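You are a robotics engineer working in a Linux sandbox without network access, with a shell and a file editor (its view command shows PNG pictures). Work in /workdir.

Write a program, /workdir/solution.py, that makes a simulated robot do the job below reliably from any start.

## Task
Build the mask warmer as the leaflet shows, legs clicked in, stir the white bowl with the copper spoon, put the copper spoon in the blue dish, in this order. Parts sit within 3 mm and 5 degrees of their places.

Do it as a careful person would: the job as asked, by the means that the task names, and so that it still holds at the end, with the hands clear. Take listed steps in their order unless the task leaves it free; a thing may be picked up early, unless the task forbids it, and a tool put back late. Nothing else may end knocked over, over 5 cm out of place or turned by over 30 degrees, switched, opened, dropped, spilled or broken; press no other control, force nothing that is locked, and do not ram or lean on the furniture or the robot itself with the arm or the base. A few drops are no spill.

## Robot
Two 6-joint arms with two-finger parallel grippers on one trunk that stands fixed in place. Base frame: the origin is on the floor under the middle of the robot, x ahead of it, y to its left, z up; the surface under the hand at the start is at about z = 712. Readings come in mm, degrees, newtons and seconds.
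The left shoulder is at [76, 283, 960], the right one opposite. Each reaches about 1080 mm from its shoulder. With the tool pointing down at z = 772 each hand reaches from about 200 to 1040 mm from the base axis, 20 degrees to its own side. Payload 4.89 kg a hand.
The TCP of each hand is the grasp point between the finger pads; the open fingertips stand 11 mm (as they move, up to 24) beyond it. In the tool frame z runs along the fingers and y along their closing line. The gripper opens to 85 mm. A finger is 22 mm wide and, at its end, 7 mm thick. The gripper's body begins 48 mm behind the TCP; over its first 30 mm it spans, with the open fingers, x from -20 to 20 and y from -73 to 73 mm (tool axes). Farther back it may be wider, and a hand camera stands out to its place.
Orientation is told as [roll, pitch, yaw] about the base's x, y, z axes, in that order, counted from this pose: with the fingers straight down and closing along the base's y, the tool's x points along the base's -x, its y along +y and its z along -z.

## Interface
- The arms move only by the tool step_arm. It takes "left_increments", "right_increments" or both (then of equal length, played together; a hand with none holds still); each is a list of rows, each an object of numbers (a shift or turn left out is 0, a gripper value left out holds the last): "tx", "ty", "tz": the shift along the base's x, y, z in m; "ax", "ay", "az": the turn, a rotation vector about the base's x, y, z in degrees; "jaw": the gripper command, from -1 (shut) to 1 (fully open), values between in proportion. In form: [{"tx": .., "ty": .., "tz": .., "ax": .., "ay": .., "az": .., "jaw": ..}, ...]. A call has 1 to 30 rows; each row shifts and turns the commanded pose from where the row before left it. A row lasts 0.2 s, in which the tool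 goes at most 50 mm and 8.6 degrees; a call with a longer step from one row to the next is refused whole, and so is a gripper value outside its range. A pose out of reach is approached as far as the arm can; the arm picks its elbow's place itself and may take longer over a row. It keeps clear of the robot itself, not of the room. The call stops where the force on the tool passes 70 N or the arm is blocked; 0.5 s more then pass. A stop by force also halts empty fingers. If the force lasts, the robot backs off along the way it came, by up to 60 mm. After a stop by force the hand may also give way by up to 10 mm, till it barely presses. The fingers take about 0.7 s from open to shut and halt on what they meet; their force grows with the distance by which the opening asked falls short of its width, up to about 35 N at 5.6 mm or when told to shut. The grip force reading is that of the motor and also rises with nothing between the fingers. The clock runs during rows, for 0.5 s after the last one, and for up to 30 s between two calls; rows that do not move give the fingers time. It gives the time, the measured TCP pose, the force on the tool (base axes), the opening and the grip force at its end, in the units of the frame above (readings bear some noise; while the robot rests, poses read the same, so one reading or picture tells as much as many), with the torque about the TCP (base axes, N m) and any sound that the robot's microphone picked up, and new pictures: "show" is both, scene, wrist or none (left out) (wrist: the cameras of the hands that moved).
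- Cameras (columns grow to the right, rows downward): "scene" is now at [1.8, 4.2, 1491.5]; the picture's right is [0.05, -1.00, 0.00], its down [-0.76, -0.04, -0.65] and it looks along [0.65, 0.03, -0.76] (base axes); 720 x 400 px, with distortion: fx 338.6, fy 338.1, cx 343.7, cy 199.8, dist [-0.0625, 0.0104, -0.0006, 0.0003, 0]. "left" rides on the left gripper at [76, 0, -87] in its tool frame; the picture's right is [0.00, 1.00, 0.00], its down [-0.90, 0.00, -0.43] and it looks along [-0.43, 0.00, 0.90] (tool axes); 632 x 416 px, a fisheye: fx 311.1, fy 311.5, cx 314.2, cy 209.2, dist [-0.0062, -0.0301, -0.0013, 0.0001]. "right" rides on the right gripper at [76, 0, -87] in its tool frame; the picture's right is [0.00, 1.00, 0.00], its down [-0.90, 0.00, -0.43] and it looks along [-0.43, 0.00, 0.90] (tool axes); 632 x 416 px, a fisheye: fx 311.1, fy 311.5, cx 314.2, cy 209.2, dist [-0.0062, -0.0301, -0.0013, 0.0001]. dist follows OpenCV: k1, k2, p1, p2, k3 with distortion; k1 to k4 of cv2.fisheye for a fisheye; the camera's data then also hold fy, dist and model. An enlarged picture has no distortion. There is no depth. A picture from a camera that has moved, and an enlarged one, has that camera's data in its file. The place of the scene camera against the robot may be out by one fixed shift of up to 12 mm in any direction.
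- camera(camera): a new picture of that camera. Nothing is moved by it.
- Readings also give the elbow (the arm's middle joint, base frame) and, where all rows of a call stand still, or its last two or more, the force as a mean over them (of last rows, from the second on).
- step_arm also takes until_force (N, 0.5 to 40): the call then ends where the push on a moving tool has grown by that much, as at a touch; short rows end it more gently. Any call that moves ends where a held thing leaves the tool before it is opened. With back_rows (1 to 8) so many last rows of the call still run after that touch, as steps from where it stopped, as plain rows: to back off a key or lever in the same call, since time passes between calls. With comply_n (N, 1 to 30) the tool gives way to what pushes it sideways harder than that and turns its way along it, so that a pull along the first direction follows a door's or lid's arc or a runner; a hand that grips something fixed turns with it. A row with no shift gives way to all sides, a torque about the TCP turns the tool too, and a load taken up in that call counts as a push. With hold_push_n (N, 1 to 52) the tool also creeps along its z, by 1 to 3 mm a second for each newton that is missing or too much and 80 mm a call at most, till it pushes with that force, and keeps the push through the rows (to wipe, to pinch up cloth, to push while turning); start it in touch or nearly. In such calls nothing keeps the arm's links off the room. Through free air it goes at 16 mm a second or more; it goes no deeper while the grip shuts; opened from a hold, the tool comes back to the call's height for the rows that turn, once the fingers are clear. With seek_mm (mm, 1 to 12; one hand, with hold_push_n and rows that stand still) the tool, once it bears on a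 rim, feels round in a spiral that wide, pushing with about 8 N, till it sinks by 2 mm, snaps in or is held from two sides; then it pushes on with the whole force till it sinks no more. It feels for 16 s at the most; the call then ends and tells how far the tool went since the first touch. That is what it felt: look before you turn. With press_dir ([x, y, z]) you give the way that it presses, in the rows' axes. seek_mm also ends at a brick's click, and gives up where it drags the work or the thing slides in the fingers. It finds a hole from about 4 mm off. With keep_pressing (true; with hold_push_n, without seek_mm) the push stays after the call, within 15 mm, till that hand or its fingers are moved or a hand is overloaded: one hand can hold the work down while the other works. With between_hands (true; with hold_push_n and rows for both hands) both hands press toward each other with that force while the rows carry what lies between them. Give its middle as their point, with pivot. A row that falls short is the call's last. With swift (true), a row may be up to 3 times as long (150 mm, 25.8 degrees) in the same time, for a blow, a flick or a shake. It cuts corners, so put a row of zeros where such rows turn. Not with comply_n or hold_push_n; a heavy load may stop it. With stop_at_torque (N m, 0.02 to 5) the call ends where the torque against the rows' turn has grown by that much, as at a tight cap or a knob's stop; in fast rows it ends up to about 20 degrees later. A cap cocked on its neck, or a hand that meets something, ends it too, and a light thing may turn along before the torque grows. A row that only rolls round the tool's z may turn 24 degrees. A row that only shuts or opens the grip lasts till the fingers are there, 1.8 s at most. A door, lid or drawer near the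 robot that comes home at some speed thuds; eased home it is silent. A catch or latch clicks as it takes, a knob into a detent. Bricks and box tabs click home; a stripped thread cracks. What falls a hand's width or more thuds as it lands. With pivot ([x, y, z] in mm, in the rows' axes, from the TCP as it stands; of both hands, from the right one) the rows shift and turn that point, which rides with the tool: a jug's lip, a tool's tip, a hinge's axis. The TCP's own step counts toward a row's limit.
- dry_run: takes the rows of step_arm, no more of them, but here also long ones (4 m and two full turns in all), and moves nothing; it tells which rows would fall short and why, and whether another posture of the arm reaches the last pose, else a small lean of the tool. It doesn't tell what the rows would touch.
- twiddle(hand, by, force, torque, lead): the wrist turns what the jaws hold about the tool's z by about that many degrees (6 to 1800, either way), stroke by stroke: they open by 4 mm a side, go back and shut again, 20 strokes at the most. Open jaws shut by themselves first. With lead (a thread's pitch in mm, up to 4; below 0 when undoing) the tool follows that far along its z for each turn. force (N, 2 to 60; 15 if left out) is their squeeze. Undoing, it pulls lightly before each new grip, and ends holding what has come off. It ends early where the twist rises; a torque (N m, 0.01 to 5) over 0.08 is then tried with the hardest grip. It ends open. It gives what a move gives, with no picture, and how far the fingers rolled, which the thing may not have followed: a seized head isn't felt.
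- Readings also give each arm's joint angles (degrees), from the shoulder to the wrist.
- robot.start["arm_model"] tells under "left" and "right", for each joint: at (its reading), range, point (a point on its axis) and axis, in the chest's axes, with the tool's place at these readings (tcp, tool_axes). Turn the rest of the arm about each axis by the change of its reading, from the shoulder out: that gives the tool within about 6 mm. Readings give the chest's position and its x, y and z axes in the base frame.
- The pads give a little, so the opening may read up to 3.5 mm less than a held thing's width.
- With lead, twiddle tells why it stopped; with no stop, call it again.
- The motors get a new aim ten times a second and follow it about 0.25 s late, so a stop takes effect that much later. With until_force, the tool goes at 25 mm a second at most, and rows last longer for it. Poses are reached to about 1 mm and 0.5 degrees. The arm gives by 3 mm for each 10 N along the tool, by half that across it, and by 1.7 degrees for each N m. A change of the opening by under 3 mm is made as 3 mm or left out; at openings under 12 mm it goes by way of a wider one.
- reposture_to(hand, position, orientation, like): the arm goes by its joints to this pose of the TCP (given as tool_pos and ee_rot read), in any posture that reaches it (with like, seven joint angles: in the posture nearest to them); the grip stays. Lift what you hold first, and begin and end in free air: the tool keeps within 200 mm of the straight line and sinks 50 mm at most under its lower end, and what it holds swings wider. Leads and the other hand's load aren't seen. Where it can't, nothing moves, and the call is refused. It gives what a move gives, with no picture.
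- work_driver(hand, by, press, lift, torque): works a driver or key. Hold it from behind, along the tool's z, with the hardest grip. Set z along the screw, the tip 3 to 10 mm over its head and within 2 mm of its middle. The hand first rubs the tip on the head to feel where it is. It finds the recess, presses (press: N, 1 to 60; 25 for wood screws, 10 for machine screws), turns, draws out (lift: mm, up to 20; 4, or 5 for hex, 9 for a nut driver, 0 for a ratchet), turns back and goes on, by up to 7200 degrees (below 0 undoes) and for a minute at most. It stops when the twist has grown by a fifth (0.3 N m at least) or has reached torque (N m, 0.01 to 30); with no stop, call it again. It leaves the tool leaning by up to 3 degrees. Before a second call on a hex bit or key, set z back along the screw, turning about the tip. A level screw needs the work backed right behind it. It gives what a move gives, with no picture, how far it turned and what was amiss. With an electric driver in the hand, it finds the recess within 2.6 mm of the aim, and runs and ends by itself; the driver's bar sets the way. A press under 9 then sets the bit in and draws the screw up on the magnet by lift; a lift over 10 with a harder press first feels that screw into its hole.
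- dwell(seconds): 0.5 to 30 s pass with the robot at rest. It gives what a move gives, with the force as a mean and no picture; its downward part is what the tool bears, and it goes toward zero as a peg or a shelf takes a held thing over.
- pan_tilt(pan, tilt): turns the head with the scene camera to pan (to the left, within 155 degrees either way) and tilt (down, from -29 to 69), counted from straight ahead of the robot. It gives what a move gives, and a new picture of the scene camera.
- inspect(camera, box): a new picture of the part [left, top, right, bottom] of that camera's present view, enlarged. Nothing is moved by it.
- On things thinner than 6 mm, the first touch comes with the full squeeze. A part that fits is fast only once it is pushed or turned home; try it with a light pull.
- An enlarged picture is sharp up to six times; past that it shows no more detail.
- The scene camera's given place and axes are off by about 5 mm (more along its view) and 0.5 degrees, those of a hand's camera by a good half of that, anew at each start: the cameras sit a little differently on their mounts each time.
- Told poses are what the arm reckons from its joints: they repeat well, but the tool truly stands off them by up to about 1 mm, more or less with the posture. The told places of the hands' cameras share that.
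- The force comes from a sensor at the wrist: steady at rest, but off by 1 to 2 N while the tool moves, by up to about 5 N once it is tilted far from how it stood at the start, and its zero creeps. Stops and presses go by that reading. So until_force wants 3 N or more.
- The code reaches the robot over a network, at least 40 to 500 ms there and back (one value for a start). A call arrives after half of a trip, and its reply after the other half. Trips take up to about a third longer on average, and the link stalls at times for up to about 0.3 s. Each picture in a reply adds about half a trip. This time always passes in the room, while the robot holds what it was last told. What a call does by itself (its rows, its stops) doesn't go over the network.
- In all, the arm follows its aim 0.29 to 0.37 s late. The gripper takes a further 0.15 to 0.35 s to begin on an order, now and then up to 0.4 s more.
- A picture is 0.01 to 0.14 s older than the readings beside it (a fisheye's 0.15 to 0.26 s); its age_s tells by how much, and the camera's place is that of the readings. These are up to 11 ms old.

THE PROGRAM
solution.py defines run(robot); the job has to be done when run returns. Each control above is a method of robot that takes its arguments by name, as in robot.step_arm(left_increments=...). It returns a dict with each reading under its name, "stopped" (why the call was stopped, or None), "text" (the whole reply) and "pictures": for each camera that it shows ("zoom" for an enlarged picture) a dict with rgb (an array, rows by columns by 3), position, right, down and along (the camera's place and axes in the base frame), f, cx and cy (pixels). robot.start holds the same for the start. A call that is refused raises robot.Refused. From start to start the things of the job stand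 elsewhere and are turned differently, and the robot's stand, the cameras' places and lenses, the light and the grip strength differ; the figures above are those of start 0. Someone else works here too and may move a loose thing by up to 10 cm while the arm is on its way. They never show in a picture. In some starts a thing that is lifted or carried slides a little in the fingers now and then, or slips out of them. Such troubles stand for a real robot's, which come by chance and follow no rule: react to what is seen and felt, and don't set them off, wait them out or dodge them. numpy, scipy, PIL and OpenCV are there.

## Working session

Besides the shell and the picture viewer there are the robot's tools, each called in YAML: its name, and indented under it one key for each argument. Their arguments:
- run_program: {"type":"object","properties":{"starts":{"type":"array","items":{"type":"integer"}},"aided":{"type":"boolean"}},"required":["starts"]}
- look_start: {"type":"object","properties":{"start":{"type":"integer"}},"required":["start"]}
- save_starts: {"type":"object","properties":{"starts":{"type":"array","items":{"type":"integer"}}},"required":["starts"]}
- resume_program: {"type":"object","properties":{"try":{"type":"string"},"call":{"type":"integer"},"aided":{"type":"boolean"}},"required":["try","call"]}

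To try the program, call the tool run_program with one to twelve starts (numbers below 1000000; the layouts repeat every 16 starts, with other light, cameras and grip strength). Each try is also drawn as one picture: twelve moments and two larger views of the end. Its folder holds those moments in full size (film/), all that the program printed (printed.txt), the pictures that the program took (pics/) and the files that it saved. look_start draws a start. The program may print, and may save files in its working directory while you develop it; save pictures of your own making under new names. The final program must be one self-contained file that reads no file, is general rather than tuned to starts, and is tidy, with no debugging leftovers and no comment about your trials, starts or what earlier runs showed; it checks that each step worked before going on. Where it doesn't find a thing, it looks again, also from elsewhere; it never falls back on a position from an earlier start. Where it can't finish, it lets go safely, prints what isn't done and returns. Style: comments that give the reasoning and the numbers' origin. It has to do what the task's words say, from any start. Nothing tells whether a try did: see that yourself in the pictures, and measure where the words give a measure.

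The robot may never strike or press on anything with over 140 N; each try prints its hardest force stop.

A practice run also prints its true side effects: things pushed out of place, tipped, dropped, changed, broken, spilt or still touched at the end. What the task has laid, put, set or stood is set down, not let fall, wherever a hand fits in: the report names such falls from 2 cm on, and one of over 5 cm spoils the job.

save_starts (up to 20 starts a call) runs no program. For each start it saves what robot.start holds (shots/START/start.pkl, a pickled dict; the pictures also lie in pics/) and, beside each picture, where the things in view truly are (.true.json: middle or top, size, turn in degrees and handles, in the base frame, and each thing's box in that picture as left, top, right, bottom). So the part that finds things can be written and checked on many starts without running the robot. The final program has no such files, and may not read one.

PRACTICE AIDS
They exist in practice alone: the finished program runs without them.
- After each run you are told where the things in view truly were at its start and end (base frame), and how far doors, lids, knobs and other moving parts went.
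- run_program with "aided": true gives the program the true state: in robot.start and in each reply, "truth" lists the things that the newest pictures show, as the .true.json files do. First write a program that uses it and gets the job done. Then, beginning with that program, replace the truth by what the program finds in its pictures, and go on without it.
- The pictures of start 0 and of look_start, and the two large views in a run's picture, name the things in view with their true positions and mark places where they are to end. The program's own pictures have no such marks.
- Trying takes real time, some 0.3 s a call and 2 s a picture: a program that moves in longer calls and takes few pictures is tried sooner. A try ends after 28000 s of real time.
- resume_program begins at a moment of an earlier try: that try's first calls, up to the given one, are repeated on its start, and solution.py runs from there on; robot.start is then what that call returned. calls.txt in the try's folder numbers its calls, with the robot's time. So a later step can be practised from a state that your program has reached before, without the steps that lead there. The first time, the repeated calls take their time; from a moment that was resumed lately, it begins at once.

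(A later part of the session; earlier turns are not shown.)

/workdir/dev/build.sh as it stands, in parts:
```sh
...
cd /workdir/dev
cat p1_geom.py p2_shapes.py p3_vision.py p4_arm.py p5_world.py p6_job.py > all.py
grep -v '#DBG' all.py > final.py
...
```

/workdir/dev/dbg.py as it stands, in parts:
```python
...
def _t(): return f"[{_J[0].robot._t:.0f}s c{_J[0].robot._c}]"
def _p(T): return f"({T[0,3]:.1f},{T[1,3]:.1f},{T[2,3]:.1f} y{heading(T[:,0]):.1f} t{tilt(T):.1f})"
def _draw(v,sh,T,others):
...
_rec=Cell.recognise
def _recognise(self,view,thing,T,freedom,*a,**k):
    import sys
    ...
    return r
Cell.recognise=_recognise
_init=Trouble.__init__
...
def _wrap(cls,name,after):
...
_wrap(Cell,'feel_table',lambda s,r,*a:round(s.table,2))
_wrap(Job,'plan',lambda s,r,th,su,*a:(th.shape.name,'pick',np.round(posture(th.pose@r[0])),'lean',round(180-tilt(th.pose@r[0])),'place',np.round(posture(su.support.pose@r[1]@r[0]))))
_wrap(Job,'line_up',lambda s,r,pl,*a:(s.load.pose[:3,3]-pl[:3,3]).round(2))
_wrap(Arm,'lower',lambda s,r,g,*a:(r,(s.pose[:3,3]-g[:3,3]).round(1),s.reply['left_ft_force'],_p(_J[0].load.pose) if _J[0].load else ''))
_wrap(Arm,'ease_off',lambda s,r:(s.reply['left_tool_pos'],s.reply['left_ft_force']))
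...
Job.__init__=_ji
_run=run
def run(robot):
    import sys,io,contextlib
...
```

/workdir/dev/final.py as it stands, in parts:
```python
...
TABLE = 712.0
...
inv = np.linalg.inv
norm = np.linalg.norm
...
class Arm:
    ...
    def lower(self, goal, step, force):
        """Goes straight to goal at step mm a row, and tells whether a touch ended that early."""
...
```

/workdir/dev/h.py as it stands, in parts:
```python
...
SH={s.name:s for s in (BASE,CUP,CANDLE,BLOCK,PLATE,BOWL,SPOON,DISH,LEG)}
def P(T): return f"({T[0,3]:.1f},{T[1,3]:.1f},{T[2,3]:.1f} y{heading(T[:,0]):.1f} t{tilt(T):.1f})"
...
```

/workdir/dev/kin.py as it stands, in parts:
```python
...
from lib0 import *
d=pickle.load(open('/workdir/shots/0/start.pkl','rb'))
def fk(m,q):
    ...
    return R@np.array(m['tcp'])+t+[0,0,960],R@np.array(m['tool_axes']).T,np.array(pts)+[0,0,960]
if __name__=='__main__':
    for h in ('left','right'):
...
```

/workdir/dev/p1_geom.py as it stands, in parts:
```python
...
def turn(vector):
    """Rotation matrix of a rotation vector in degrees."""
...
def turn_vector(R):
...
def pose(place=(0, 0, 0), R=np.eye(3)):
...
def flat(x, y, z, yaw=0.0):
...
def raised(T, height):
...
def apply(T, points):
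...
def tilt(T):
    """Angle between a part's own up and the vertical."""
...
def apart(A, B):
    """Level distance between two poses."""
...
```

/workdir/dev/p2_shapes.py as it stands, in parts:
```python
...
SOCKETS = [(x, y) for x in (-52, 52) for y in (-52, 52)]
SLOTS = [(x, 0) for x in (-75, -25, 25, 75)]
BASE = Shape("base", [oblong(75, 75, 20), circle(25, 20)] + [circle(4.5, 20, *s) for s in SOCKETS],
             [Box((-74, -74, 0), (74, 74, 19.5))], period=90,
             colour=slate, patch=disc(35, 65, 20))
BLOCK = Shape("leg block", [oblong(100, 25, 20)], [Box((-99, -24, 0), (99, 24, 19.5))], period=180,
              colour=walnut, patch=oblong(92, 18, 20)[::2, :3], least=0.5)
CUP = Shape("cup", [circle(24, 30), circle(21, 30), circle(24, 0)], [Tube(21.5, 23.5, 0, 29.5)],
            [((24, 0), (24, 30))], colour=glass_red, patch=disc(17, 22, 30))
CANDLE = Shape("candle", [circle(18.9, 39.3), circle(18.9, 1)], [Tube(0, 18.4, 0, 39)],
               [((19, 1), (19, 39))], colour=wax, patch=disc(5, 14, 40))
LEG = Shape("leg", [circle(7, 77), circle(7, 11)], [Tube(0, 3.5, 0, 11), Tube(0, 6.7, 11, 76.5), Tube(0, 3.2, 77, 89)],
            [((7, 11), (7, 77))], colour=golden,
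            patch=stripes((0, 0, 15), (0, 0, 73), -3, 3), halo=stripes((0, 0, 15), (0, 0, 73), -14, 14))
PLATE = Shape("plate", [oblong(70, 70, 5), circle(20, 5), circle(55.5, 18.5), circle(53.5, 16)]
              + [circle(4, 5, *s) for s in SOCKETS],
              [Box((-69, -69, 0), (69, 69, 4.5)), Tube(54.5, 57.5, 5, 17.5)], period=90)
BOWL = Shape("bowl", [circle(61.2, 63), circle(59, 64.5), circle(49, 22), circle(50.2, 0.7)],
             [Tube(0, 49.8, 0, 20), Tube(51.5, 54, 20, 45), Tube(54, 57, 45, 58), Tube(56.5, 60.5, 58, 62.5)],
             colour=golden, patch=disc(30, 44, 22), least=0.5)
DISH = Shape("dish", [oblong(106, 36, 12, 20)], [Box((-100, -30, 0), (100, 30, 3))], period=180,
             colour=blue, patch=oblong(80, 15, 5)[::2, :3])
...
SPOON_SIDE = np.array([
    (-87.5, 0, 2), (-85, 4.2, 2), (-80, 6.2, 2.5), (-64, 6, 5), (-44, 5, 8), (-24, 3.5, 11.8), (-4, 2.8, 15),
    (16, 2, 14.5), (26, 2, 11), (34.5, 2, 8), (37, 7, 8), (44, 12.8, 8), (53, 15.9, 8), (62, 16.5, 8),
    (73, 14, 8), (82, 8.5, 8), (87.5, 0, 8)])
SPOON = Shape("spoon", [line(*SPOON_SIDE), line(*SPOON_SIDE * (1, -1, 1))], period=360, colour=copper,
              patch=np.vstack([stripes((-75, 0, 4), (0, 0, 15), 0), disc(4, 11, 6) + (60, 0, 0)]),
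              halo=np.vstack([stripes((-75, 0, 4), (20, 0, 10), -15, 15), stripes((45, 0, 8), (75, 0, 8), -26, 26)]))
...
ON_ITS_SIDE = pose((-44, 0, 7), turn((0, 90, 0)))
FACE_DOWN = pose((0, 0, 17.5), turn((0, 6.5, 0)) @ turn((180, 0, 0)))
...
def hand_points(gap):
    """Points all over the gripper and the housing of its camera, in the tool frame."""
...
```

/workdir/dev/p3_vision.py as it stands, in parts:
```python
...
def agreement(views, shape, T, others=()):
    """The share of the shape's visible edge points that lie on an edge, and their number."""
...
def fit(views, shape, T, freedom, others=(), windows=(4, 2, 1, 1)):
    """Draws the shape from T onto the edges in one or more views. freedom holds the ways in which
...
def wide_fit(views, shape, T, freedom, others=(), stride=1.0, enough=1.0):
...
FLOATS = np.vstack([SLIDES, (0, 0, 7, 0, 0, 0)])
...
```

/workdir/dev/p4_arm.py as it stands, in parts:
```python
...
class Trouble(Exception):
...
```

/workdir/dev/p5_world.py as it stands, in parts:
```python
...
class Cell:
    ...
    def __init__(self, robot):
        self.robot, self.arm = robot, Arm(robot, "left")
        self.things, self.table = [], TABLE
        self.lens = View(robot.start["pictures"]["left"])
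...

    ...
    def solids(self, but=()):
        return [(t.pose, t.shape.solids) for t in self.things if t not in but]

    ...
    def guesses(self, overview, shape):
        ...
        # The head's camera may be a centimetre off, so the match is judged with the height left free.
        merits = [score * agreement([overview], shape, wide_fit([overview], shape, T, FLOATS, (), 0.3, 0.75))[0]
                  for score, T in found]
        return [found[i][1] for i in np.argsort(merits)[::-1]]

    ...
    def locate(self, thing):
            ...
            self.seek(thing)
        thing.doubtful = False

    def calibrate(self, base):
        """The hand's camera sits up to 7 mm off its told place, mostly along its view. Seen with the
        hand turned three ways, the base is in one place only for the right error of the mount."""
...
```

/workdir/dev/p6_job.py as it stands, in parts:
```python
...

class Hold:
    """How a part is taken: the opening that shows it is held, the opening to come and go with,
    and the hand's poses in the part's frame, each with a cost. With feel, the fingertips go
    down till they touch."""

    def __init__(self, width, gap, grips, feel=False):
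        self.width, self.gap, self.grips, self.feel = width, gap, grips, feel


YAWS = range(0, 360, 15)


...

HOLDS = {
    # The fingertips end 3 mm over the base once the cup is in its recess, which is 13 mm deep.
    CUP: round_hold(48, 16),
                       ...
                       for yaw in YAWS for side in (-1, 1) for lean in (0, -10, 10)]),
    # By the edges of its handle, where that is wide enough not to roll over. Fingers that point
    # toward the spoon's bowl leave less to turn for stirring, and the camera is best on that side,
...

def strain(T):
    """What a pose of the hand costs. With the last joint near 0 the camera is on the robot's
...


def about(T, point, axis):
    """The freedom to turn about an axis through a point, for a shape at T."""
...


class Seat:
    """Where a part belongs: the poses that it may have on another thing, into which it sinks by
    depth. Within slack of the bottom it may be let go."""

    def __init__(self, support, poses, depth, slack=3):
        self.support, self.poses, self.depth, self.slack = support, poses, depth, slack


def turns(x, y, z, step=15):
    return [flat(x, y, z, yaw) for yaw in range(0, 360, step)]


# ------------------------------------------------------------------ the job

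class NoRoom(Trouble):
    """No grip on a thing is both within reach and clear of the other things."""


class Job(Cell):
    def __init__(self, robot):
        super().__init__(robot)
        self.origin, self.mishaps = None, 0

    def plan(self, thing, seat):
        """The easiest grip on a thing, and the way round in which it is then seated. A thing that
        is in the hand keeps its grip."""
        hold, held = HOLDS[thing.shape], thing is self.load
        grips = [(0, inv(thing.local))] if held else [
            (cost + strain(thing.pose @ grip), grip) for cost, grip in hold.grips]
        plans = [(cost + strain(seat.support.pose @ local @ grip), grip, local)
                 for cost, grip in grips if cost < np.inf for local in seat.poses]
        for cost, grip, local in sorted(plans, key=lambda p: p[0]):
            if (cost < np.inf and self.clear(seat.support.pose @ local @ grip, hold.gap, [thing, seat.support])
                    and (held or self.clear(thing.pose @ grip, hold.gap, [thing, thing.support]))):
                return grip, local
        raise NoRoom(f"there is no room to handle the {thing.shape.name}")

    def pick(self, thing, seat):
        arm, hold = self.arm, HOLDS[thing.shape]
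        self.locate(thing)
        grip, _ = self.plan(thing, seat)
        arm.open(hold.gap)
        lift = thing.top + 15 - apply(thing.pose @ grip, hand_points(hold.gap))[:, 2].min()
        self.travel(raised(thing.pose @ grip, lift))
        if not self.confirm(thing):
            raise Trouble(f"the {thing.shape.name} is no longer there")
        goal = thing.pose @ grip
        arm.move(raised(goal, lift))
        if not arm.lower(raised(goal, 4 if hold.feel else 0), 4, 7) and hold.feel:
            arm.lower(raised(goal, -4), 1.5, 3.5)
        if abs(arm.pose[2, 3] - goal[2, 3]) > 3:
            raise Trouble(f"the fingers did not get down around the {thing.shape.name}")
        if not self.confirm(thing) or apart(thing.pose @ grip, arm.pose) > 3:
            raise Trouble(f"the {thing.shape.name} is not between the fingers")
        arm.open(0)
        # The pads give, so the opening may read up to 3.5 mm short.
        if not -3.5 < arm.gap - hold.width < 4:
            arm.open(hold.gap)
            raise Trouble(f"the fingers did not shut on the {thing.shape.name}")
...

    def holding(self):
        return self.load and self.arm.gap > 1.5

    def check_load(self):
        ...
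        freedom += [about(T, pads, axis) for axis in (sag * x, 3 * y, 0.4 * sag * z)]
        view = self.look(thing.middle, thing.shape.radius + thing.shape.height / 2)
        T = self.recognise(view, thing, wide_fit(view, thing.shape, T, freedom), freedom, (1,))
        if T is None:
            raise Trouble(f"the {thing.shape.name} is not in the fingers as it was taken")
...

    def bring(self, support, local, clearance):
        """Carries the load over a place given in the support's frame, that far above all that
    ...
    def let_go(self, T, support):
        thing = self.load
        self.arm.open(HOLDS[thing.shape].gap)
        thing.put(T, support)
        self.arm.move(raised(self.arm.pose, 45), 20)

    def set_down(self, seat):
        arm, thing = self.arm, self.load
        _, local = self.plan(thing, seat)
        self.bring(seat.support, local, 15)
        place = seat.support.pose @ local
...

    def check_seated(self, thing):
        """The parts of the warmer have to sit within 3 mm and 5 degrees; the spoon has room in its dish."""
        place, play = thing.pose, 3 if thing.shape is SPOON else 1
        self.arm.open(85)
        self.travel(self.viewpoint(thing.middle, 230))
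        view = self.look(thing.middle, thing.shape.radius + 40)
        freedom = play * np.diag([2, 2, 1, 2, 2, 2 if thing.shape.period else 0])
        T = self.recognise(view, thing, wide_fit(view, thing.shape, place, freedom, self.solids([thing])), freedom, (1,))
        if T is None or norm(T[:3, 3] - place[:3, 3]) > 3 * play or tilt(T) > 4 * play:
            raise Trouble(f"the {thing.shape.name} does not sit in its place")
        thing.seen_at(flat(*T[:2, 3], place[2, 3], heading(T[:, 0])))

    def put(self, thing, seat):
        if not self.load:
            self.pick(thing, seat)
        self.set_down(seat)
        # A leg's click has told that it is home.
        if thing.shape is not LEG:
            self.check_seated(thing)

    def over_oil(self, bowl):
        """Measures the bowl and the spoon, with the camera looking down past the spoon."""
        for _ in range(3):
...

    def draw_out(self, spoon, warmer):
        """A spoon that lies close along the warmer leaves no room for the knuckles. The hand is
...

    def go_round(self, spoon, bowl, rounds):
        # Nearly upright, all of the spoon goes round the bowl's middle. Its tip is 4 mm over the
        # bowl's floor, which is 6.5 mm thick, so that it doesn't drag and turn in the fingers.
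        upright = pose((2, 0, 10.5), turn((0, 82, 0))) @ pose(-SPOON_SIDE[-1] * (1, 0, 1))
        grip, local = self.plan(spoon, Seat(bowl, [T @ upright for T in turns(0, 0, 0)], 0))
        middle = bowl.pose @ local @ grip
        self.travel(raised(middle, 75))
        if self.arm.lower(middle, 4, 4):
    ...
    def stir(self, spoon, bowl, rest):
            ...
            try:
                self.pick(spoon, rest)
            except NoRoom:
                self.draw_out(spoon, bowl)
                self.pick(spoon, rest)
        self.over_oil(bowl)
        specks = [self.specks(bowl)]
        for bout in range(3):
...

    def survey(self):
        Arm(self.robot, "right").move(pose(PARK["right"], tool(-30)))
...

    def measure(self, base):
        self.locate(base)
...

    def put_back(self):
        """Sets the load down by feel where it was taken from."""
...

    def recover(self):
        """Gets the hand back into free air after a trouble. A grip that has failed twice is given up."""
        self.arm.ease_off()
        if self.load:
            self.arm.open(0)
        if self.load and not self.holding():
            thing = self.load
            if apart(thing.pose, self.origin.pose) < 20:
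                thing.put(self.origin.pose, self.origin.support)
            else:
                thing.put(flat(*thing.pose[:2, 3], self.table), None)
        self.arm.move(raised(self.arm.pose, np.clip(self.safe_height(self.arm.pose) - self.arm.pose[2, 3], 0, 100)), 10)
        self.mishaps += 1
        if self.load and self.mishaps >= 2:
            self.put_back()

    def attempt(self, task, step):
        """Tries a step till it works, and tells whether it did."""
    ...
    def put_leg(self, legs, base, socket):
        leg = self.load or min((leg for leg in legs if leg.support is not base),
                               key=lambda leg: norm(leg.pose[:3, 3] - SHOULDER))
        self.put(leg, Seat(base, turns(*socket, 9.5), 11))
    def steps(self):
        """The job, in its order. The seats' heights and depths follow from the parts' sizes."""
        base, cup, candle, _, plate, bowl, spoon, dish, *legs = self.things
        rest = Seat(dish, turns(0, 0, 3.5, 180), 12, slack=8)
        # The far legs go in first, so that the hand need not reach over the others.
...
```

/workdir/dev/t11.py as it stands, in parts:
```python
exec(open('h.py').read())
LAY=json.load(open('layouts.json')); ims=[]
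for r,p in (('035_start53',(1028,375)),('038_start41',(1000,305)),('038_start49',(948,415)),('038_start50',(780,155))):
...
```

View /workdir/start0/pics/000_scene.png

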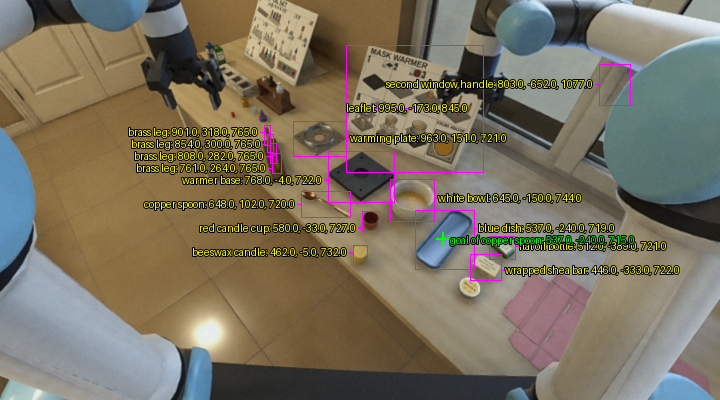

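```bash
cd /workdir/dev; cat > /tmp/edit6.py <<'EOF'
s=open('p6_job.py').read()
def rep(a,b,n=1):
    global s
    assert s.count(a)>=1,a
    if n==1: assert s.count(a)==1,a
    s=s.replace(a,b)
def between(a,b,new):
    global s
    i=s.index(a); j=s.index(b,i)
    s=s[:i]+new+s[j:]
s=s.replace('.lower(','.creep(')
between('class Hold:','YAWS =','''class Hold:
    """How a part is taken that lies in the pose rest: the opening that shows it is held, the opening
    to come and go with, and the hand's poses, each with a cost. The spare ones only do for moving
    it elsewhere. With feel, the fingertips go down till they touch."""

    def __init__(self, width, gap, grips, spare=(), feel=False, rest=pose()):
        self.width, self.gap, self.feel, self.rest = width, gap, feel, rest
        self.grips, self.spare = ([(cost, inv(rest) @ grip) for cost, grip in some] for some in (grips, spare))


''')
rep('''HOLDS = {
''','''def spoon_hold(rest):
    """By the edges of its handle, where that is wide enough not to roll over. Fingers that point
    toward the spoon's bowl leave less to turn for stirring, and the camera is best on that side,
    where it sees the tip. Close beside the warmer the hand has to lean far to clear the plate."""
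    grips = [(cost + (side / 7) ** 2 + ((24 - lean) / 6) ** 2, pinch((-50, 0, 0), yaw, (side, way * lean), 12, 6))
             for cost, yaw, way in ((0, 180, 1), (3, 0, -1)) for side in (-5, 0, 5) for lean in range(6, 37, 6)]
    spare = [((x + 50) / 4 + side ** 2 / 9 + (lean / 20) ** 2, pinch((x, 0, 0), yaw, (side, lean), 12, 6))
             for x in (-50, -30) for yaw in (0, 180) for side in (-5, 0, 5) for lean in range(-30, 61, 10)]
    return Hold(12, 23, grips, spare, feel=True, rest=rest)


HOLDS = {
''')
between("    # By the edges of its handle, where","def strain(T)",'''    SPOON: spoon_hold(pose()),
}
HOLDS_WHEN_FALLEN = {
    # From over its top end, half way to level, so that the hand leans as much again to stand it up.
    LEG: Hold(14, 28, [(x * x / 50 + ((abs(lean) - 45) / 10) ** 2, pinch((6 + x, 0, 0), yaw, (0, lean), 14, 10))
                       for x in (-10, 0, 10) for yaw, lean in ((0, 55), (0, 45), (0, 35), (180, -35))],
              [(x * x / 50 + (side / 7) ** 2 + (lean / 20) ** 2, pinch((x, 0, 0), yaw, (side, lean), 14, 10))
               for x in (-20, 0, 20) for yaw in (0, 180) for side in (-10, 0, 10) for lean in range(-30, 46, 15)],
              feel=True, rest=ON_ITS_SIDE),
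    SPOON: spoon_hold(FACE_DOWN),
}


''')
between('def about(T','class Seat','')
between('class Seat','def turns(','''class Seat:
    """Where a part belongs: the poses that it may have on another thing (None for the table), into
    which it sinks by depth. Within slack of the bottom it may be let go."""

    def __init__(self, support, poses, depth=0, slack=3):
        self.support, self.poses, self.depth, self.slack = support, poses, depth, slack

    def place(self, local):
        return self.support.pose @ local if self.support else local


''')
between('class NoRoom','    def holding(','''class Job(Cell):
    def __init__(self, robot):
        super().__init__(robot)
        self.hold, self.origin, self.mishaps = None, None, 0

    # -------------------------------------------------------------- taking

    def plans(self, thing, start, grips, seat):
        """The ways to bring a thing from start to a seat, the easiest first: one of the grips, and
        the thing's pose on the seat. A spoon that lies face down stays so."""
        @functools.cache
        def free(index):
            return thing is self.load or self.clear(start @ grips[index][1], self.hold.gap, [thing, thing.support])

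        costs = [cost + (0 if thing is self.load else strain(start @ grip)) for cost, grip in grips]
        ways = [(cost + strain(seat.place(local) @ grips[index][1]), index, local)
                for index, cost in enumerate(costs) if cost < np.inf for local in seat.poses]
        for cost, index, local in sorted(ways, key=lambda way: way[0]):
            grip = grips[index][1]
            if cost < np.inf and free(index) and self.clear(seat.place(local) @ grip, self.hold.gap, [thing, seat.support]):
                yield grip, local

    def vacancies(self, thing):
        """Poses in which a thing could lie as it does now, between the places where things have been
        found to stand and at least 20 mm from all others; those with the most room first."""
        ground = Delaunay(np.vstack(self.ground))
        others = KDTree(np.vstack([t.points[:, :2] for t in self.things if t is not thing]))
        rooms = []
        for x, y in itertools.product(*map(np.arange, ground.min_bound, ground.max_bound, (30, 30))):
            for T in turns(x, y, self.table, 30):
                points = apply(T @ self.hold.rest, thing.shape.points[::4])
                if ground.find_simplex(points[:, :2]).min() >= 0:
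                    rooms.append((others.query(points[:, :2])[0].min(), T @ self.hold.rest))
        return (T for room, T in sorted(rooms, key=lambda room: -room[0])
                if room > 20 and not self.covered([thing.shape.middle(T)], 200, [thing]))

    def make_room(self, thing, seat):
        """Moves a thing that can't be seated from how it lies to where it can."""
        places = (T for T in self.vacancies(thing) if any(self.plans(thing, T, self.hold.grips, seat)))
        aside = Seat(None, list(itertools.islice(places, 24)))
        for grip, place in self.plans(thing, thing.pose, self.hold.grips + self.hold.spare, aside):
            self.pick(thing, grip)
            return self.lay_down(place, None)

    def take(self, thing, seat):
        """Finds a thing and picks it up with a grip that will do for its seat."""
        if thing.doubtful:
            self.locate(seat.support)
        for _ in range(2):
            self.locate(thing)
            self.hold = (HOLDS if tilt(thing.pose) < 50 else HOLDS_WHEN_FALLEN).get(thing.shape, HOLDS[thing.shape])
            for grip, _ in self.plans(thing, thing.pose, self.hold.grips, seat):
                return self.pick(thing, grip)
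            self.make_room(thing, seat)
        raise Trouble(f"there is no room to take the {thing.shape.name}")

    def pick(self, thing, grip):
        arm, hold = self.arm, self.hold
        arm.open(hold.gap)
        lift = thing.top + 15 - apply(thing.pose @ grip, hand_points(hold.gap))[:, 2].min()
        self.travel(raised(thing.pose @ grip, lift))
        if not self.confirm(thing):
            raise Trouble(f"the {thing.shape.name} is no longer there")
        thing.doubtful = True
        goal = thing.pose @ grip
        arm.move(raised(goal, lift))
        if not arm.creep(raised(goal, 4 if hold.feel else 0), 4, 7) and hold.feel:
            arm.creep(raised(goal, -4), 1.5, 3.5)
        if not -5 < arm.pose[2, 3] - goal[2, 3] < 3:
            raise Trouble(f"the fingers did not get down around the {thing.shape.name}")
        if not self.confirm(thing) or apart(thing.pose @ grip, arm.pose) > 3:
            raise Trouble(f"the {thing.shape.name} is not between the fingers")
        arm.open(0)
        # The pads give, so the opening may read up to 3.5 mm short.
        if not -3.5 < arm.gap - hold.width < 4:
            arm.open(hold.gap)
            raise Trouble(f"the fingers did not shut on the {thing.shape.name}")
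        self.origin, self.mishaps = (thing.pose, thing.support), 0
        thing.put(thing.pose, arm)
        # Shutting has drawn it to the middle between the pads.
        thing.local[1, 3] = inv(grip)[1, 3]
        arm.move(raised(arm.pose, 30), 6)
        self.check_load()

''')
rep('''        view = self.look(thing.middle, thing.shape.radius + thing.shape.height / 2)
        T = self.recognise(view, thing, wide_fit(view, thing.shape, T, freedom), freedom, (1,))
''','''        T = self.recognise([self.look(thing.middle, thing.shape.size + 12)], thing, T, freedom, 1, 1)
''')
rep('''    def bring(self, support''','''    # -------------------------------------------------------------- putting

    def seating(self, seat):
        """The way round in which the load is easiest to seat."""
        for _, local in self.plans(self.load, self.load.pose, [(0, inv(self.load.local))], seat):
            return local
        raise Trouble(f"there is no room to put the {self.load.shape.name}")

    def bring(self, support''')
rep('''        self.arm.open(HOLDS[thing.shape].gap)
        thing.put(T, support)
        self.arm.move(raised(self.arm.pose, 45), 20)
''','''        self.arm.open(self.hold.gap)
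        thing.put(T, support)
        self.arm.move(raised(self.arm.pose, 45), 20)

    def lay_down(self, T, support):
        """Sets the load down by feel."""
        goal = T @ inv(self.load.local)
        self.travel(raised(goal, 40))
        self.arm.creep(raised(goal, -15), 2, 4)
        self.let_go(T, support)
''')
rep("        _, local = self.plan(thing, seat)\n        self.bring","        local = self.seating(seat)\n        self.bring")
between('    def check_seated','    def over_oil','''    def check_seated(self, thing):
        """The parts of the warmer have to sit within 3 mm and 5 degrees; the spoon has room in its dish."""
        place, play = thing.pose, 3 if thing.shape is SPOON else 1
        self.arm.open(85)
        view = self.visit(thing.middle, thing.shape.radius + 40, 230)
        T = self.recognise([view], thing, place, play * np.diag([2, 2, 1, 2, 2, 2 if thing.shape.period else 0]), 1, 1)
        if T is None or norm(T[:3, 3] - place[:3, 3]) > 3 * play or tilt(inv(place) @ T) > 4 * play:
            thing.put(place, None)
            raise Trouble(f"the {thing.shape.name} does not sit in its place")
        thing.put(pose((*(T - place)[:2, 3], 0)) @ place, thing.support)

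    def put(self, thing, seat):
        if not self.load:
            self.take(thing, seat)
        self.set_down(seat)
        # A leg's click has told that it is home.
        if thing.shape is not LEG:
            self.check_seated(thing)

    # -------------------------------------------------------------- stirring

''')
between('    def draw_out','    def go_round','')
rep('''        upright = pose((2, 0, 10.5), turn((0, 82, 0))) @ pose(-SPOON_SIDE[-1] * (1, 0, 1))
        grip, local = self.plan(spoon, Seat(bowl, [T @ upright for T in turns(0, 0, 0)], 0))
        middle = bowl.pose @ local @ grip
''','''        upright = pose((2, 0, 10.5), turn((0, 82, 0))) @ pose(-apply(self.hold.rest, SPOON_SIDE[-1])) @ self.hold.rest
        middle = bowl.pose @ self.seating(Seat(bowl, [T @ upright for T in turns(0, 0, 0)])) @ inv(spoon.local)
''')
between('''            try:
                self.pick(spoon, rest)''','        self.over_oil(bowl)\n        specks =','            self.take(spoon, rest)\n')
between('    def survey(self)','    def measure','''    # -------------------------------------------------------------- the steps

    def survey(self):
        Arm(self.robot, "right").move(pose(PARK["right"], tool(-30)))
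        overview = self.overview()
        self.things = []
        for shape in (BASE, BLOCK, DISH, BOWL, PLATE, CUP, CANDLE, SPOON):
            self.things.append(Thing(shape, self.guesses(overview, shape)[0]))
        block = self.things[1]
        self.things += [Thing(LEG, block.pose @ flat(*slot, 9), block) for slot in SLOTS]

''')
between('    def put_back(self)','    def attempt','''    def recover(self):
        """Gets the hand back into free air after a trouble. A grip that has failed twice is given up."""
        self.arm.ease_off()
        if self.load:
            self.arm.open(0)
        if self.load and not self.holding():
            self.load.put(flat(*self.load.middle[:2], self.table), None)
        self.arm.move(raised(self.arm.pose, np.clip(self.safe_height(self.arm.pose) - self.arm.pose[2, 3], 0, 100)), 10)
        self.mishaps += 1
        if self.load and self.mishaps >= 2:
            self.lay_down(*self.origin)

''')
rep("key=lambda leg: norm(leg.pose[:3, 3] - SHOULDER))","key=lambda leg: (leg.support is not None, norm(leg.pose[:3, 3] - SHOULDER)))")
rep("base, cup, candle, _, plate, bowl, spoon, dish, *legs = self.things","base, _, dish, bowl, plate, cup, candle, spoon, *legs = self.things")
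rep("rest = Seat(dish, turns(0, 0, 3.5, 180), 12, slack=8)","rest = Seat(dish, [flat(0, 0, 3.5, yaw + askew) for yaw in (0, 180) for askew in (0, -7, 7)], 12, slack=8)")
rep("            self.put_back()\n","            self.lay_down(*self.origin)\n")
open('p6_job.py','w').write(s)
EOF
python /tmp/edit6.py; grep -n "A spoon that lies face down" p6_job.py
```

```text
111:        the thing's pose on the seat. A spoon that lies face down stays so."""
```

```bash
cd /workdir/dev; python - <<'EOF'
s=open('p6_job.py').read()
s=s.replace("the thing's pose on the seat. A spoon that lies face down stays so.","the thing's pose on the seat.")
s=s.replace("rest = Seat(dish, [flat(0, 0, 3.5, yaw + askew) for yaw in (0, 180) for askew in (0, -7, 7)], 12, slack=8)","rest = Seat(dish, [T @ face for T in turns(0, 0, 3.5, 180) for face in (pose(), FACE_DOWN)], 12, slack=8)")
open('p6_job.py','w').write(s)
s=open('p5_world.py').read()
def rep(a,b):
    global s
    assert s.count(a)==1,a
    s=s.replace(a,b)
rep("self.things, self.table = [], TABLE","self.things, self.table, self.ground = [], TABLE, []")
rep("        return [(t.pose, t.shape.solids) for t in self.things if t not in but]","        return [(t.pose, t.shape.solids) for t in self.things if t not in but and (t.support or not t.doubtful)]")
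rep("""        merits = [score * agreement([overview], shape, wide_fit([overview], shape, T, FLOATS, (), 0.3, 0.75))[0]
                  for score, T in found]
""","""        merits = [score * agreement([overview], shape, wide_fit([overview], shape, T, FLOATS, (), 0.3, 0.75))[0]
                  * (not self.covered([shape.middle(T)], 0, ())) for score, T in found]
""")
rep("""        thing.doubtful = False

    def calibrate""","""        thing.doubtful = False
        self.ground.append(thing.points[:, :2])

    def calibrate""")
open('p5_world.py','w').write(s)
EOF
cat > t6.py <<'EOF'
exec(open('h.py').read())
from multiprocessing import Pool
LAY=json.load(open('layouts.json'))
d=pickle.load(open('/workdir/shots/0/start.pkl','rb'))
class R: start=d
def scene(i):
    L=LAY[i]; T={k:flat(v[0],v[1],712,v[2]) for k,v in L.items() if v}
    j=Job(R)
    base=Thing(BASE,T['base']); plate=Thing(PLATE,raised(T['base'],86),base); bowl=Thing(BOWL,raised(T['base'],91),plate)
    spoon=Thing(SPOON,T['spoon']); dish=Thing(DISH,T['dish']); j.things=[base,plate,bowl,spoon,dish]+[Thing(LEG,T['base']@flat(*s,9.5),base) for s in SOCKETS]
    if 'block' in T: j.things.append(Thing(BLOCK,T['block']))
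    j.ground=[apply(T[k],SH[{'block':'leg block'}.get(k,k)].points)[:,:2] for k in T if k in ('base','cup','candle','block','plate','bowl','spoon','dish')]
    return j,base,bowl,spoon,dish
def one(a):
    i,face=a; j,base,bowl,spoon,dish=scene(i); out=f'{i} {face} '
    if face: spoon.put(spoon.pose@FACE_DOWN,None)
    j.hold=(HOLDS_WHEN_FALLEN if face else HOLDS)[SPOON]
    rest=Seat(dish,[T@f for T in turns(0,0,3.5,180) for f in (pose(),FACE_DOWN)],12)
    t=time.time(); p=next(j.plans(spoon,spoon.pose,j.hold.grips,rest),None)
    def desc(g):
        g=j.hold.rest@g; return f"x{g[0,3]:.0f} z{g[:3,2].round(2)} cam{'tip' if g[0,0]>0 else 'hdl'}"
    if not p:
        j.pick=lambda th,g:print('    ',i,'spare',desc(g),np.round(posture(th.pose@g)))
        j.lay_down=lambda T,s:(print('    ',i,'to',P(T),'from',P(spoon.pose)),spoon.put(T,s))
        j.make_room(spoon,rest); p=next(j.plans(spoon,spoon.pose,j.hold.grips,rest),None)
        if not p: return out+'NONE'
    g,seat=p; out+=desc(g)+f' pick {np.round(posture(spoon.pose@g))}'
    spoon.support=j.arm; spoon.local=inv(g)
    V=j.viewpoint(bowl.middle,280)
    up=pose((2,0,10.5),turn((0,82,0)))@pose(-apply(j.hold.rest,SPOON_SIDE[-1]))@j.hold.rest
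    M=bowl.pose@j.seating(Seat(bowl,[T@up for T in turns(0,0,0)]))@g
    return out+f' stir {np.round(posture(M))} way {max(posture(T)[1] for T in route(V,raised(M,75),30)):.0f} dish {np.round(posture(dish.pose@seat@g))} t{time.time()-t:.1f}'
if __name__=='__main__':
    with Pool(4) as p:
        for o in p.imap(one,[(i,f) for f in (0,1) for i in range(16)]): print(o)
EOF
python t6.py
```

```text
     5 spare x-66 z[ 0.86 -0.07 -0.5 ] camtip [-48. 484. -92.]
     5 to (530.8,142.8,729.5 y-150.0 t173.5) from (557.0,87.0,729.5 y44.0 t173.5)
     7 spare x-38 z[-0.64 -0.08 -0.76] camhdl [ -4. 532.  57.]
     7 to (480.1,-69.0,712.0 y-30.0 t0.0) from (631.0,128.0,712.0 y58.0 t0.0)
     7 spare x-38 z[-0.64 -0.08 -0.76] camhdl [ -4. 532.  57.]
     7 to (480.1,-69.0,729.5 y-30.0 t173.5) from (631.0,128.0,729.5 y58.0 t173.5)
     13 spare x-50 z[ 0.  0. -1.] camtip [-17. 645.  13.]
     13 to (589.8,-175.3,712.0 y120.0 t0.0) from (684.0,79.0,712.0 y176.0 t0.0)
     5 spare x-66 z[ 0.86 -0.07 -0.5 ] camtip [-48. 484. -92.]
     5 to (530.8,142.8,712.0 y-150.0 t0.0) from (557.0,87.0,712.0 y44.0 t0.0)
     13 spare x-50 z[-0.  0. -1.] camtip [-17. 645.  13.]
     13 to (589.8,-175.3,729.5 y120.0 t173.5) from (684.0,79.0,729.5 y176.0 t173.5)
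0 0 x-57 z[ 0.41  0.   -0.91] camhdl pick [-30. 572.  91.] stir [ -7. 701.  75.] way 855 dish [-46. 561.   6.] t0.1
1 0 x-57 z[ 0.41  0.   -0.91] camhdl pick [-21. 562.  64.] stir [ -4. 729.  70.] way 856 dish [-41. 527.   0.] t0.1
2 0 x-52 z[ 0.1  -0.09 -0.99] camtip pick [-36. 554. -57.] stir [-35. 542.   1.] way 765 dish [-57. 760.  17.] t0.1
3 0 x-57 z[ 0.41  0.   -0.91] camhdl pick [-29. 581.  64.] stir [ -9. 743.  79.] way 873 dish [-48. 579.  13.] t0.1
4 0 x-56 z[ 0.31 -0.   -0.95] camtip pick [ -1. 521.  60.] stir [-22. 510.   3.] way 741 dish [-44. 766.   2.] t0.2
5 0 x-56 z[ 0.31 -0.   -0.95] camtip pick [ -8. 511.  36.] stir [-24. 429.  -3.] way 678 dish [-52. 761.  10.] t3.2
6 0 x-56 z[ 0.31 -0.   -0.95] camtip pick [ -33.  486. -107.] stir [-26. 482.  -2.] way 723 dish [-53. 757.  10.] t0.1
7 0 x-57 z[ 0.41  0.   -0.91] camhdl pick [-40. 392.   9.] stir [ -8. 705.  53.] way 809 dish [-56. 424.  20.] t2.8
8 0 x-57 z[ 0.41  0.   -0.91] camhdl pick [-28. 479.  67.] stir [ -7. 701.  75.] way 855 dish [-44. 591.  -7.] t0.1
9 0 x-57 z[ 0.41 -0.   -0.91] camtip pick [-41. 525. -74.] stir [-31. 485.   1.] way 719 dish [-54. 756.  15.] t0.1
10 0 x-57 z[ 0.41  0.   -0.91] camhdl pick [-42. 574.  82.] stir [-18. 746.  69.] way 870 dish [-57. 593.  15.] t0.1
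11 0 x-52 z[ 0.1  -0.   -0.99] camtip pick [-22. 576.  59.] stir [-24. 565.   2.] way 786 dish [-45. 727.   2.] t0.2
12 0 x-57 z[ 0.41 -0.   -0.91] camtip pick [  6. 553.  62.] stir [-17. 524.   1.] way 754 dish [-41. 738.  -5.] t0.1
13 0 x-54 z[ 0.21 -0.09 -0.97] camhdl pick [-42. 787. 163.] stir [-10. 685.  90.] way 880 dish [-47. 615.  -4.] t2.9
14 0 x-57 z[ 0.41  0.   -0.91] camhdl pick [-31. 601.  75.] stir [ -9. 743.  79.] way 873 dish [-45. 572.   3.] t0.1
15 0 x-56 z[ 0.31 -0.   -0.95] camtip pick [ -8. 551.  54.] stir [-21. 487.  -4.] way 730 dish [-50. 749.  -4.] t0.2
0 1 x-57 z[ 0.41  0.   -0.91] camhdl pick [-30. 572.  91.] stir [ -6. 702.  74.] way 854 dish [-46. 561.   6.] t0.1
1 1 x-57 z[ 0.41  0.   -0.91] camhdl pick [-21. 562.  64.] stir [ -3. 730.  69.] way 856 dish [-41. 527.   0.] t0.1
2 1 x-52 z[ 0.1  -0.09 -0.99] camtip pick [-36. 554. -57.] stir [-35. 534.   1.] way 765 dish [-57. 760.  17.] t0.1
3 1 x-57 z[ 0.41  0.   -0.91] camhdl pick [-29. 581.  64.] stir [ -8. 743.  78.] way 872 dish [-48. 579.  13.] t0.1
4 1 x-56 z[ 0.31 -0.   -0.95] camtip pick [ -1. 521.  60.] stir [-22. 502.   3.] way 741 dish [-44. 766.   2.] t0.1
5 1 x-56 z[ 0.31 -0.   -0.95] camtip pick [ -8. 511.  36.] stir [-24. 420.  -3.] way 677 dish [-52. 761.  10.] t2.9
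6 1 x-56 z[ 0.31 -0.   -0.95] camtip pick [ -33.  486. -107.] stir [-26. 473.  -2.] way 723 dish [-53. 757.  10.] t0.1
7 1 x-57 z[ 0.41  0.   -0.91] camhdl pick [-40. 392.   9.] stir [ -8. 707.  53.] way 809 dish [-56. 424.  20.] t1.9
8 1 x-57 z[ 0.41  0.   -0.91] camhdl pick [-28. 479.  67.] stir [ -6. 702.  74.] way 854 dish [-44. 591.  -7.] t0.1
9 1 x-57 z[ 0.41 -0.   -0.91] camtip pick [-41. 525. -74.] stir [-31. 476.   1.] way 718 dish [-54. 756.  15.] t0.1
10 1 x-57 z[ 0.41  0.   -0.91] camhdl pick [-42. 574.  82.] stir [-18. 747.  68.] way 869 dish [-57. 593.  15.] t0.1
11 1 x-52 z[ 0.1  -0.   -0.99] camtip pick [-22. 576.  59.] stir [-24. 557.   2.] way 786 dish [-45. 727.   2.] t0.1
12 1 x-57 z[ 0.41 -0.   -0.91] camtip pick [  6. 553.  62.] stir [-17. 516.   1.] way 754 dish [-41. 738.  -5.] t0.1
13 1 x-54 z[ 0.21 -0.09 -0.97] camhdl pick [-42. 787. 163.] stir [ -9. 685.  88.] way 879 dish [-47. 615.  -4.] t1.5
14 1 x-57 z[ 0.41  0.   -0.91] camhdl pick [-31. 601.  75.] stir [ -8. 743.  78.] way 872 dish [-45. 572.   3.] t0.1
15 1 x-56 z[ 0.31 -0.   -0.95] camtip pick [ -8. 551.  54.] stir [-21. 478.  -4.] way 730 dish [-50. 749.  -4.] t0.1
```

```bash
cd /workdir/dev; cat > t12.py <<'EOF'
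src=open('t6.py').read().split("if __name__")[0]; exec(src)
for i in (13,7,2,11):
    j,base,bowl,spoon,dish=scene(i); j.hold=HOLDS[SPOON]
    print(i,'base',P(base.pose),'spoon',P(spoon.pose),'dish',P(dish.pose), 'spoon in base',(inv(base.pose)@spoon.pose)[:2,3].round(), 'dish in base',P(inv(base.pose)@dish.pose))
    for c,g in j.hold.grips:
        if abs(g[1,2])>0.01 and i!=13: continue
        ok=j.clear(spoon.pose@g,23,[spoon])
        if not ok: continue
        print('  ',g[:3,2].round(2),'tip' if g[0,0]>0 else 'hdl',round(c,1),round(strain(spoon.pose@g),1),[(round(strain(dish.pose@T@g),1),np.round(posture(raised(dish.pose@T@g,90))[1:]).tolist(),j.clear(dish.pose@T@g,23,[spoon,dish])) for T in turns(0,0,3.5,180)])
EOF
python t12.py | sed 's/np.float64//g' | cut -c1-170 | head -70
```

```text
13 base (768.0,-75.0,712.0 y-135.0 t0.0) spoon (684.0,79.0,712.0 y176.0 t0.0) dish (495.0,-288.0,712.0 y-52.0 t0.0) spoon in base [ -49. -168.] dish in base (343.7,-42.4,
7 base (697.0,-4.0,712.0 y-135.0 t0.0) spoon (631.0,128.0,712.0 y58.0 t0.0) dish (370.0,-168.0,712.0 y-34.0 t0.0) spoon in base [ -47. -140.] dish in base (347.2,-115.3,0
2 base (662.0,-110.0,712.0 y-135.0 t0.0) spoon (533.0,0.0,712.0 y87.0 t0.0) dish (372.0,-305.0,712.0 y-40.0 t0.0) spoon in base [  13. -169.] dish in base (342.9,-67.2,0.
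11 base (768.0,-4.0,712.0 y-135.0 t0.0) spoon (572.0,-8.0,712.0 y-143.0 t0.0) dish (488.0,-209.0,712.0 y-43.0 t0.0) spoon in base [ 141. -136.] dish in base (342.9,-53.0,
   [ 0.1  -0.   -0.99] tip 9.0 0.7 [(inf, [582.0, -177.0], True), ((0.0), [736.0, 2.0], True)]
   [ 0.1   0.   -0.99] hdl 12.0 3.0 [((0.0), [582.0, 3.0], True), (inf, [736.0, -178.0], True)]
```

```bash
cd /workdir/dev; python - <<'EOF'
s=open('p6_job.py').read()
def rep(a,b):
    global s
    assert s.count(a)==1,a
    s=s.replace(a,b)
rep("for lean in range(6, 37, 6)]","for lean in range(0, 37, 6)]")
rep('''the easiest first: one of the grips, and
        the thing's pose on the seat."""''','''the easiest first: the cost, one of the
        grips, and the thing's pose on the seat."""''')
rep("yield grip, local","yield cost, grip, local")
rep('''        places = (T for T in self.vacancies(thing) if any(self.plans(thing, T, self.hold.grips, seat)))
        aside = Seat(None, list(itertools.islice(places, 24)))
        for grip, place in''','''        places = [(cost, T) for T in itertools.islice(self.vacancies(thing), 80)
                  for cost, _, _ in itertools.islice(self.plans(thing, T, self.hold.grips, seat), 1)]
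        aside = Seat(None, [T for _, T in sorted(places, key=lambda place: place[0])[:25]])
        for _, grip, place in''')
rep("for grip, _ in self.plans(thing, thing.pose, self.hold.grips, seat)","for _, grip, _ in self.plans(thing, thing.pose, self.hold.grips, seat)")
rep("for _, local in self.plans(self.load","for _, _, local in self.plans(self.load")
open('p6_job.py','w').write(s)
EOF
sed -i 's/g,seat=p;/c,g,seat=p;/; s/for f in (0,1) for i/for f in (0,) for i/' t6.py; python t6.py
```

```text
     7 spare x-38 z[-0.64 -0.08 -0.76] camhdl [ -4. 532.  57.]
     7 to (450.1,21.0,712.0 y-150.0 t0.0) from (631.0,128.0,712.0 y58.0 t0.0)
     5 spare x-66 z[ 0.86 -0.07 -0.5 ] camtip [-48. 484. -92.]
     5 to (440.8,-37.2,712.0 y90.0 t0.0) from (557.0,87.0,712.0 y44.0 t0.0)
0 0 x-57 z[ 0.41  0.   -0.91] camhdl pick [-30. 572.  91.] stir [ -7. 701.  75.] way 855 dish [-46. 561.   6.] t0.1
1 0 x-57 z[ 0.41  0.   -0.91] camhdl pick [-21. 562.  64.] stir [ -4. 729.  70.] way 856 dish [-41. 527.   0.] t0.0
2 0 x-52 z[ 0.1  -0.09 -0.99] camtip pick [-36. 554. -57.] stir [-35. 542.   1.] way 765 dish [-57. 760.  17.] t0.2
3 0 x-57 z[ 0.41  0.   -0.91] camhdl pick [-29. 581.  64.] stir [ -9. 743.  79.] way 873 dish [-48. 579.  13.] t0.1
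4 0 x-56 z[ 0.31 -0.   -0.95] camtip pick [ -1. 521.  60.] stir [-22. 510.   3.] way 741 dish [-44. 766.   2.] t0.1
5 0 x-56 z[ 0.31 -0.   -0.95] camtip pick [-46. 591. -43.] stir [-24. 429.  -3.] way 678 dish [-52. 761.  10.] t3.3
6 0 x-56 z[ 0.31 -0.   -0.95] camtip pick [ -33.  486. -107.] stir [-26. 482.  -2.] way 723 dish [-53. 757.  10.] t0.1
7 0 x-57 z[ 0.41 -0.   -0.91] camtip pick [-19. 506.  46.] stir [-21. 492.  -5.] way 730 dish [-47. 704.  12.] t3.0
8 0 x-57 z[ 0.41  0.   -0.91] camhdl pick [-28. 479.  67.] stir [ -7. 701.  75.] way 855 dish [-44. 591.  -7.] t0.1
9 0 x-57 z[ 0.41 -0.   -0.91] camtip pick [-41. 525. -74.] stir [-31. 485.   1.] way 719 dish [-54. 756.  15.] t0.1
10 0 x-57 z[ 0.41  0.   -0.91] camhdl pick [-42. 574.  82.] stir [-18. 746.  69.] way 870 dish [-57. 593.  15.] t0.1
11 0 x-52 z[ 0.1  -0.   -0.99] camtip pick [-22. 576.  59.] stir [-24. 565.   2.] way 786 dish [-45. 727.   2.] t0.1
12 0 x-57 z[ 0.41 -0.   -0.91] camtip pick [  6. 553.  62.] stir [-17. 524.   1.] way 754 dish [-41. 738.  -5.] t0.1
13 0 x-50 z[ 0.  0. -1.] camtip pick [-17. 645.  13.] stir [-24. 602.  -1.] way 786 dish [-49. 771.  -3.] t0.1
14 0 x-57 z[ 0.41  0.   -0.91] camhdl pick [-31. 601.  75.] stir [ -9. 743.  79.] way 873 dish [-45. 572.   3.] t0.1
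15 0 x-56 z[ 0.31 -0.   -0.95] camtip pick [ -8. 551.  54.] stir [-21. 487.  -4.] way 730 dish [-50. 749.  -4.] t0.1
```

```bash
cd /workdir/dev; python - <<'EOF'
s=open('dbg.py').read()
i=s.index('def _recognise'); j=s.index('Cell.recognise=_recognise')
s=s[:i]+'''def _recognise(self,views,thing,T,freedom,*a,**k):
    import sys
    who=sys._getframe(1).f_code.co_name; view=views[-1]
    r=_rec(self,views,thing,T,freedom,*a,**k); others=self.solids(but=[thing])
    F=r if r is not None else fit(views,thing.shape,T,freedom,others)
    sh,c=agreement(views,thing.shape,F,others); _n[0]+=1
    print(_t(),f"#{_n[0]} {who} {thing.shape.name} {'ok' if r is not None else 'NO'} {_p(F)} d={(F[:3,3]-T[:3,3]).round(1)} r={turn_vector(F@inv(T)).round(1)} ag={sh:.2f}/{c} col={colour_share(view,thing.shape,F,others):.2f}")
    cv2.imwrite(f"ov{_n[0]:03d}.jpg",_draw(view,thing.shape,F,others))
    if len(views)>1: cv2.imwrite(f"ov{_n[0]:03d}far.jpg",_draw(views[0],thing.shape,F,others))
    pickle.dump(dict(picture=dict(view.picture,rgb=cv2.imencode('.jpg',np.uint8(view.picture['rgb']),[1,97])[1]),camera=view.camera,hand=self.arm.pose,gap=self.arm.gap,name=thing.shape.name,T=T,F=F,freedom=np.array(freedom,float),things=[(t.shape.name,t.pose) for t in self.things if t is not thing]),open(f"rec{_n[0]:03d}.pkl",'wb'))
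    return r
'''+s[j:]
i=s.index("_wrap(Job,'plan'"); j=s.index("_wrap(Job,'line_up'")
s=s[:i]+'''def _before(cls,name,say):
    f=getattr(cls,name)
    def g(self,*a,**k):
        print(_t(),name,say(self,*a)); return f(self,*a,**k)
    setattr(cls,name,g)
_before(Job,'pick',lambda s,th,g:(th.shape.name,_p(th.pose),np.round(posture(th.pose@g)),(s.hold.rest@g)[:3,2:].T.round(2).tolist(),'camx',round((s.hold.rest@g)[0,0],1)))
_before(Job,'bring',lambda s,su,lo,c:np.round(posture(su.pose@lo@inv(s.load.local))))
_before(Job,'lay_down',lambda s,T,su:_p(T))
_before(Job,'make_room',lambda s,th,*a:th.shape.name)
_wrap(Job,'survey',lambda s,r:[(t.shape.name,t.pose[:2,3].round().tolist()) for t in s.things[:8]])
_wrap(Cell,'seek',lambda s,r,th:(th.shape.name,_p(th.pose)))
'''+s[j:]
s=s.replace("_wrap(Arm,'lower'","_wrap(Arm,'creep'")
s=s.replace("_run=run\n","exec(open('/workdir/dev/stage.py').read()) if False else None\n_run=run\n").replace("exec(open('/workdir/dev/stage.py').read()) if False else None\n","")
open('dbg.py','w').write(s)
EOF
cat > build.sh <<'EOF'
#!/bin/sh
cd /workdir/dev
cat p1_geom.py p2_shapes.py p3_vision.py p4_arm.py p5_world.py p6_job.py > all.py
grep -v '#DBG' all.py > final.py
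if [ "$1" = final ]; then cp final.py ../solution.py; else cat all.py dbg.py $1 > ../solution.py; fi
python -c "import time;t=time.time();exec(open('/workdir/solution.py').read());print('ok',round(time.time()-t,1))"
EOF
./build.sh; python -m pyflakes final.py 2>&1 | head
```

```text
ok 0.3
python3.13: No module named pyflakes
```

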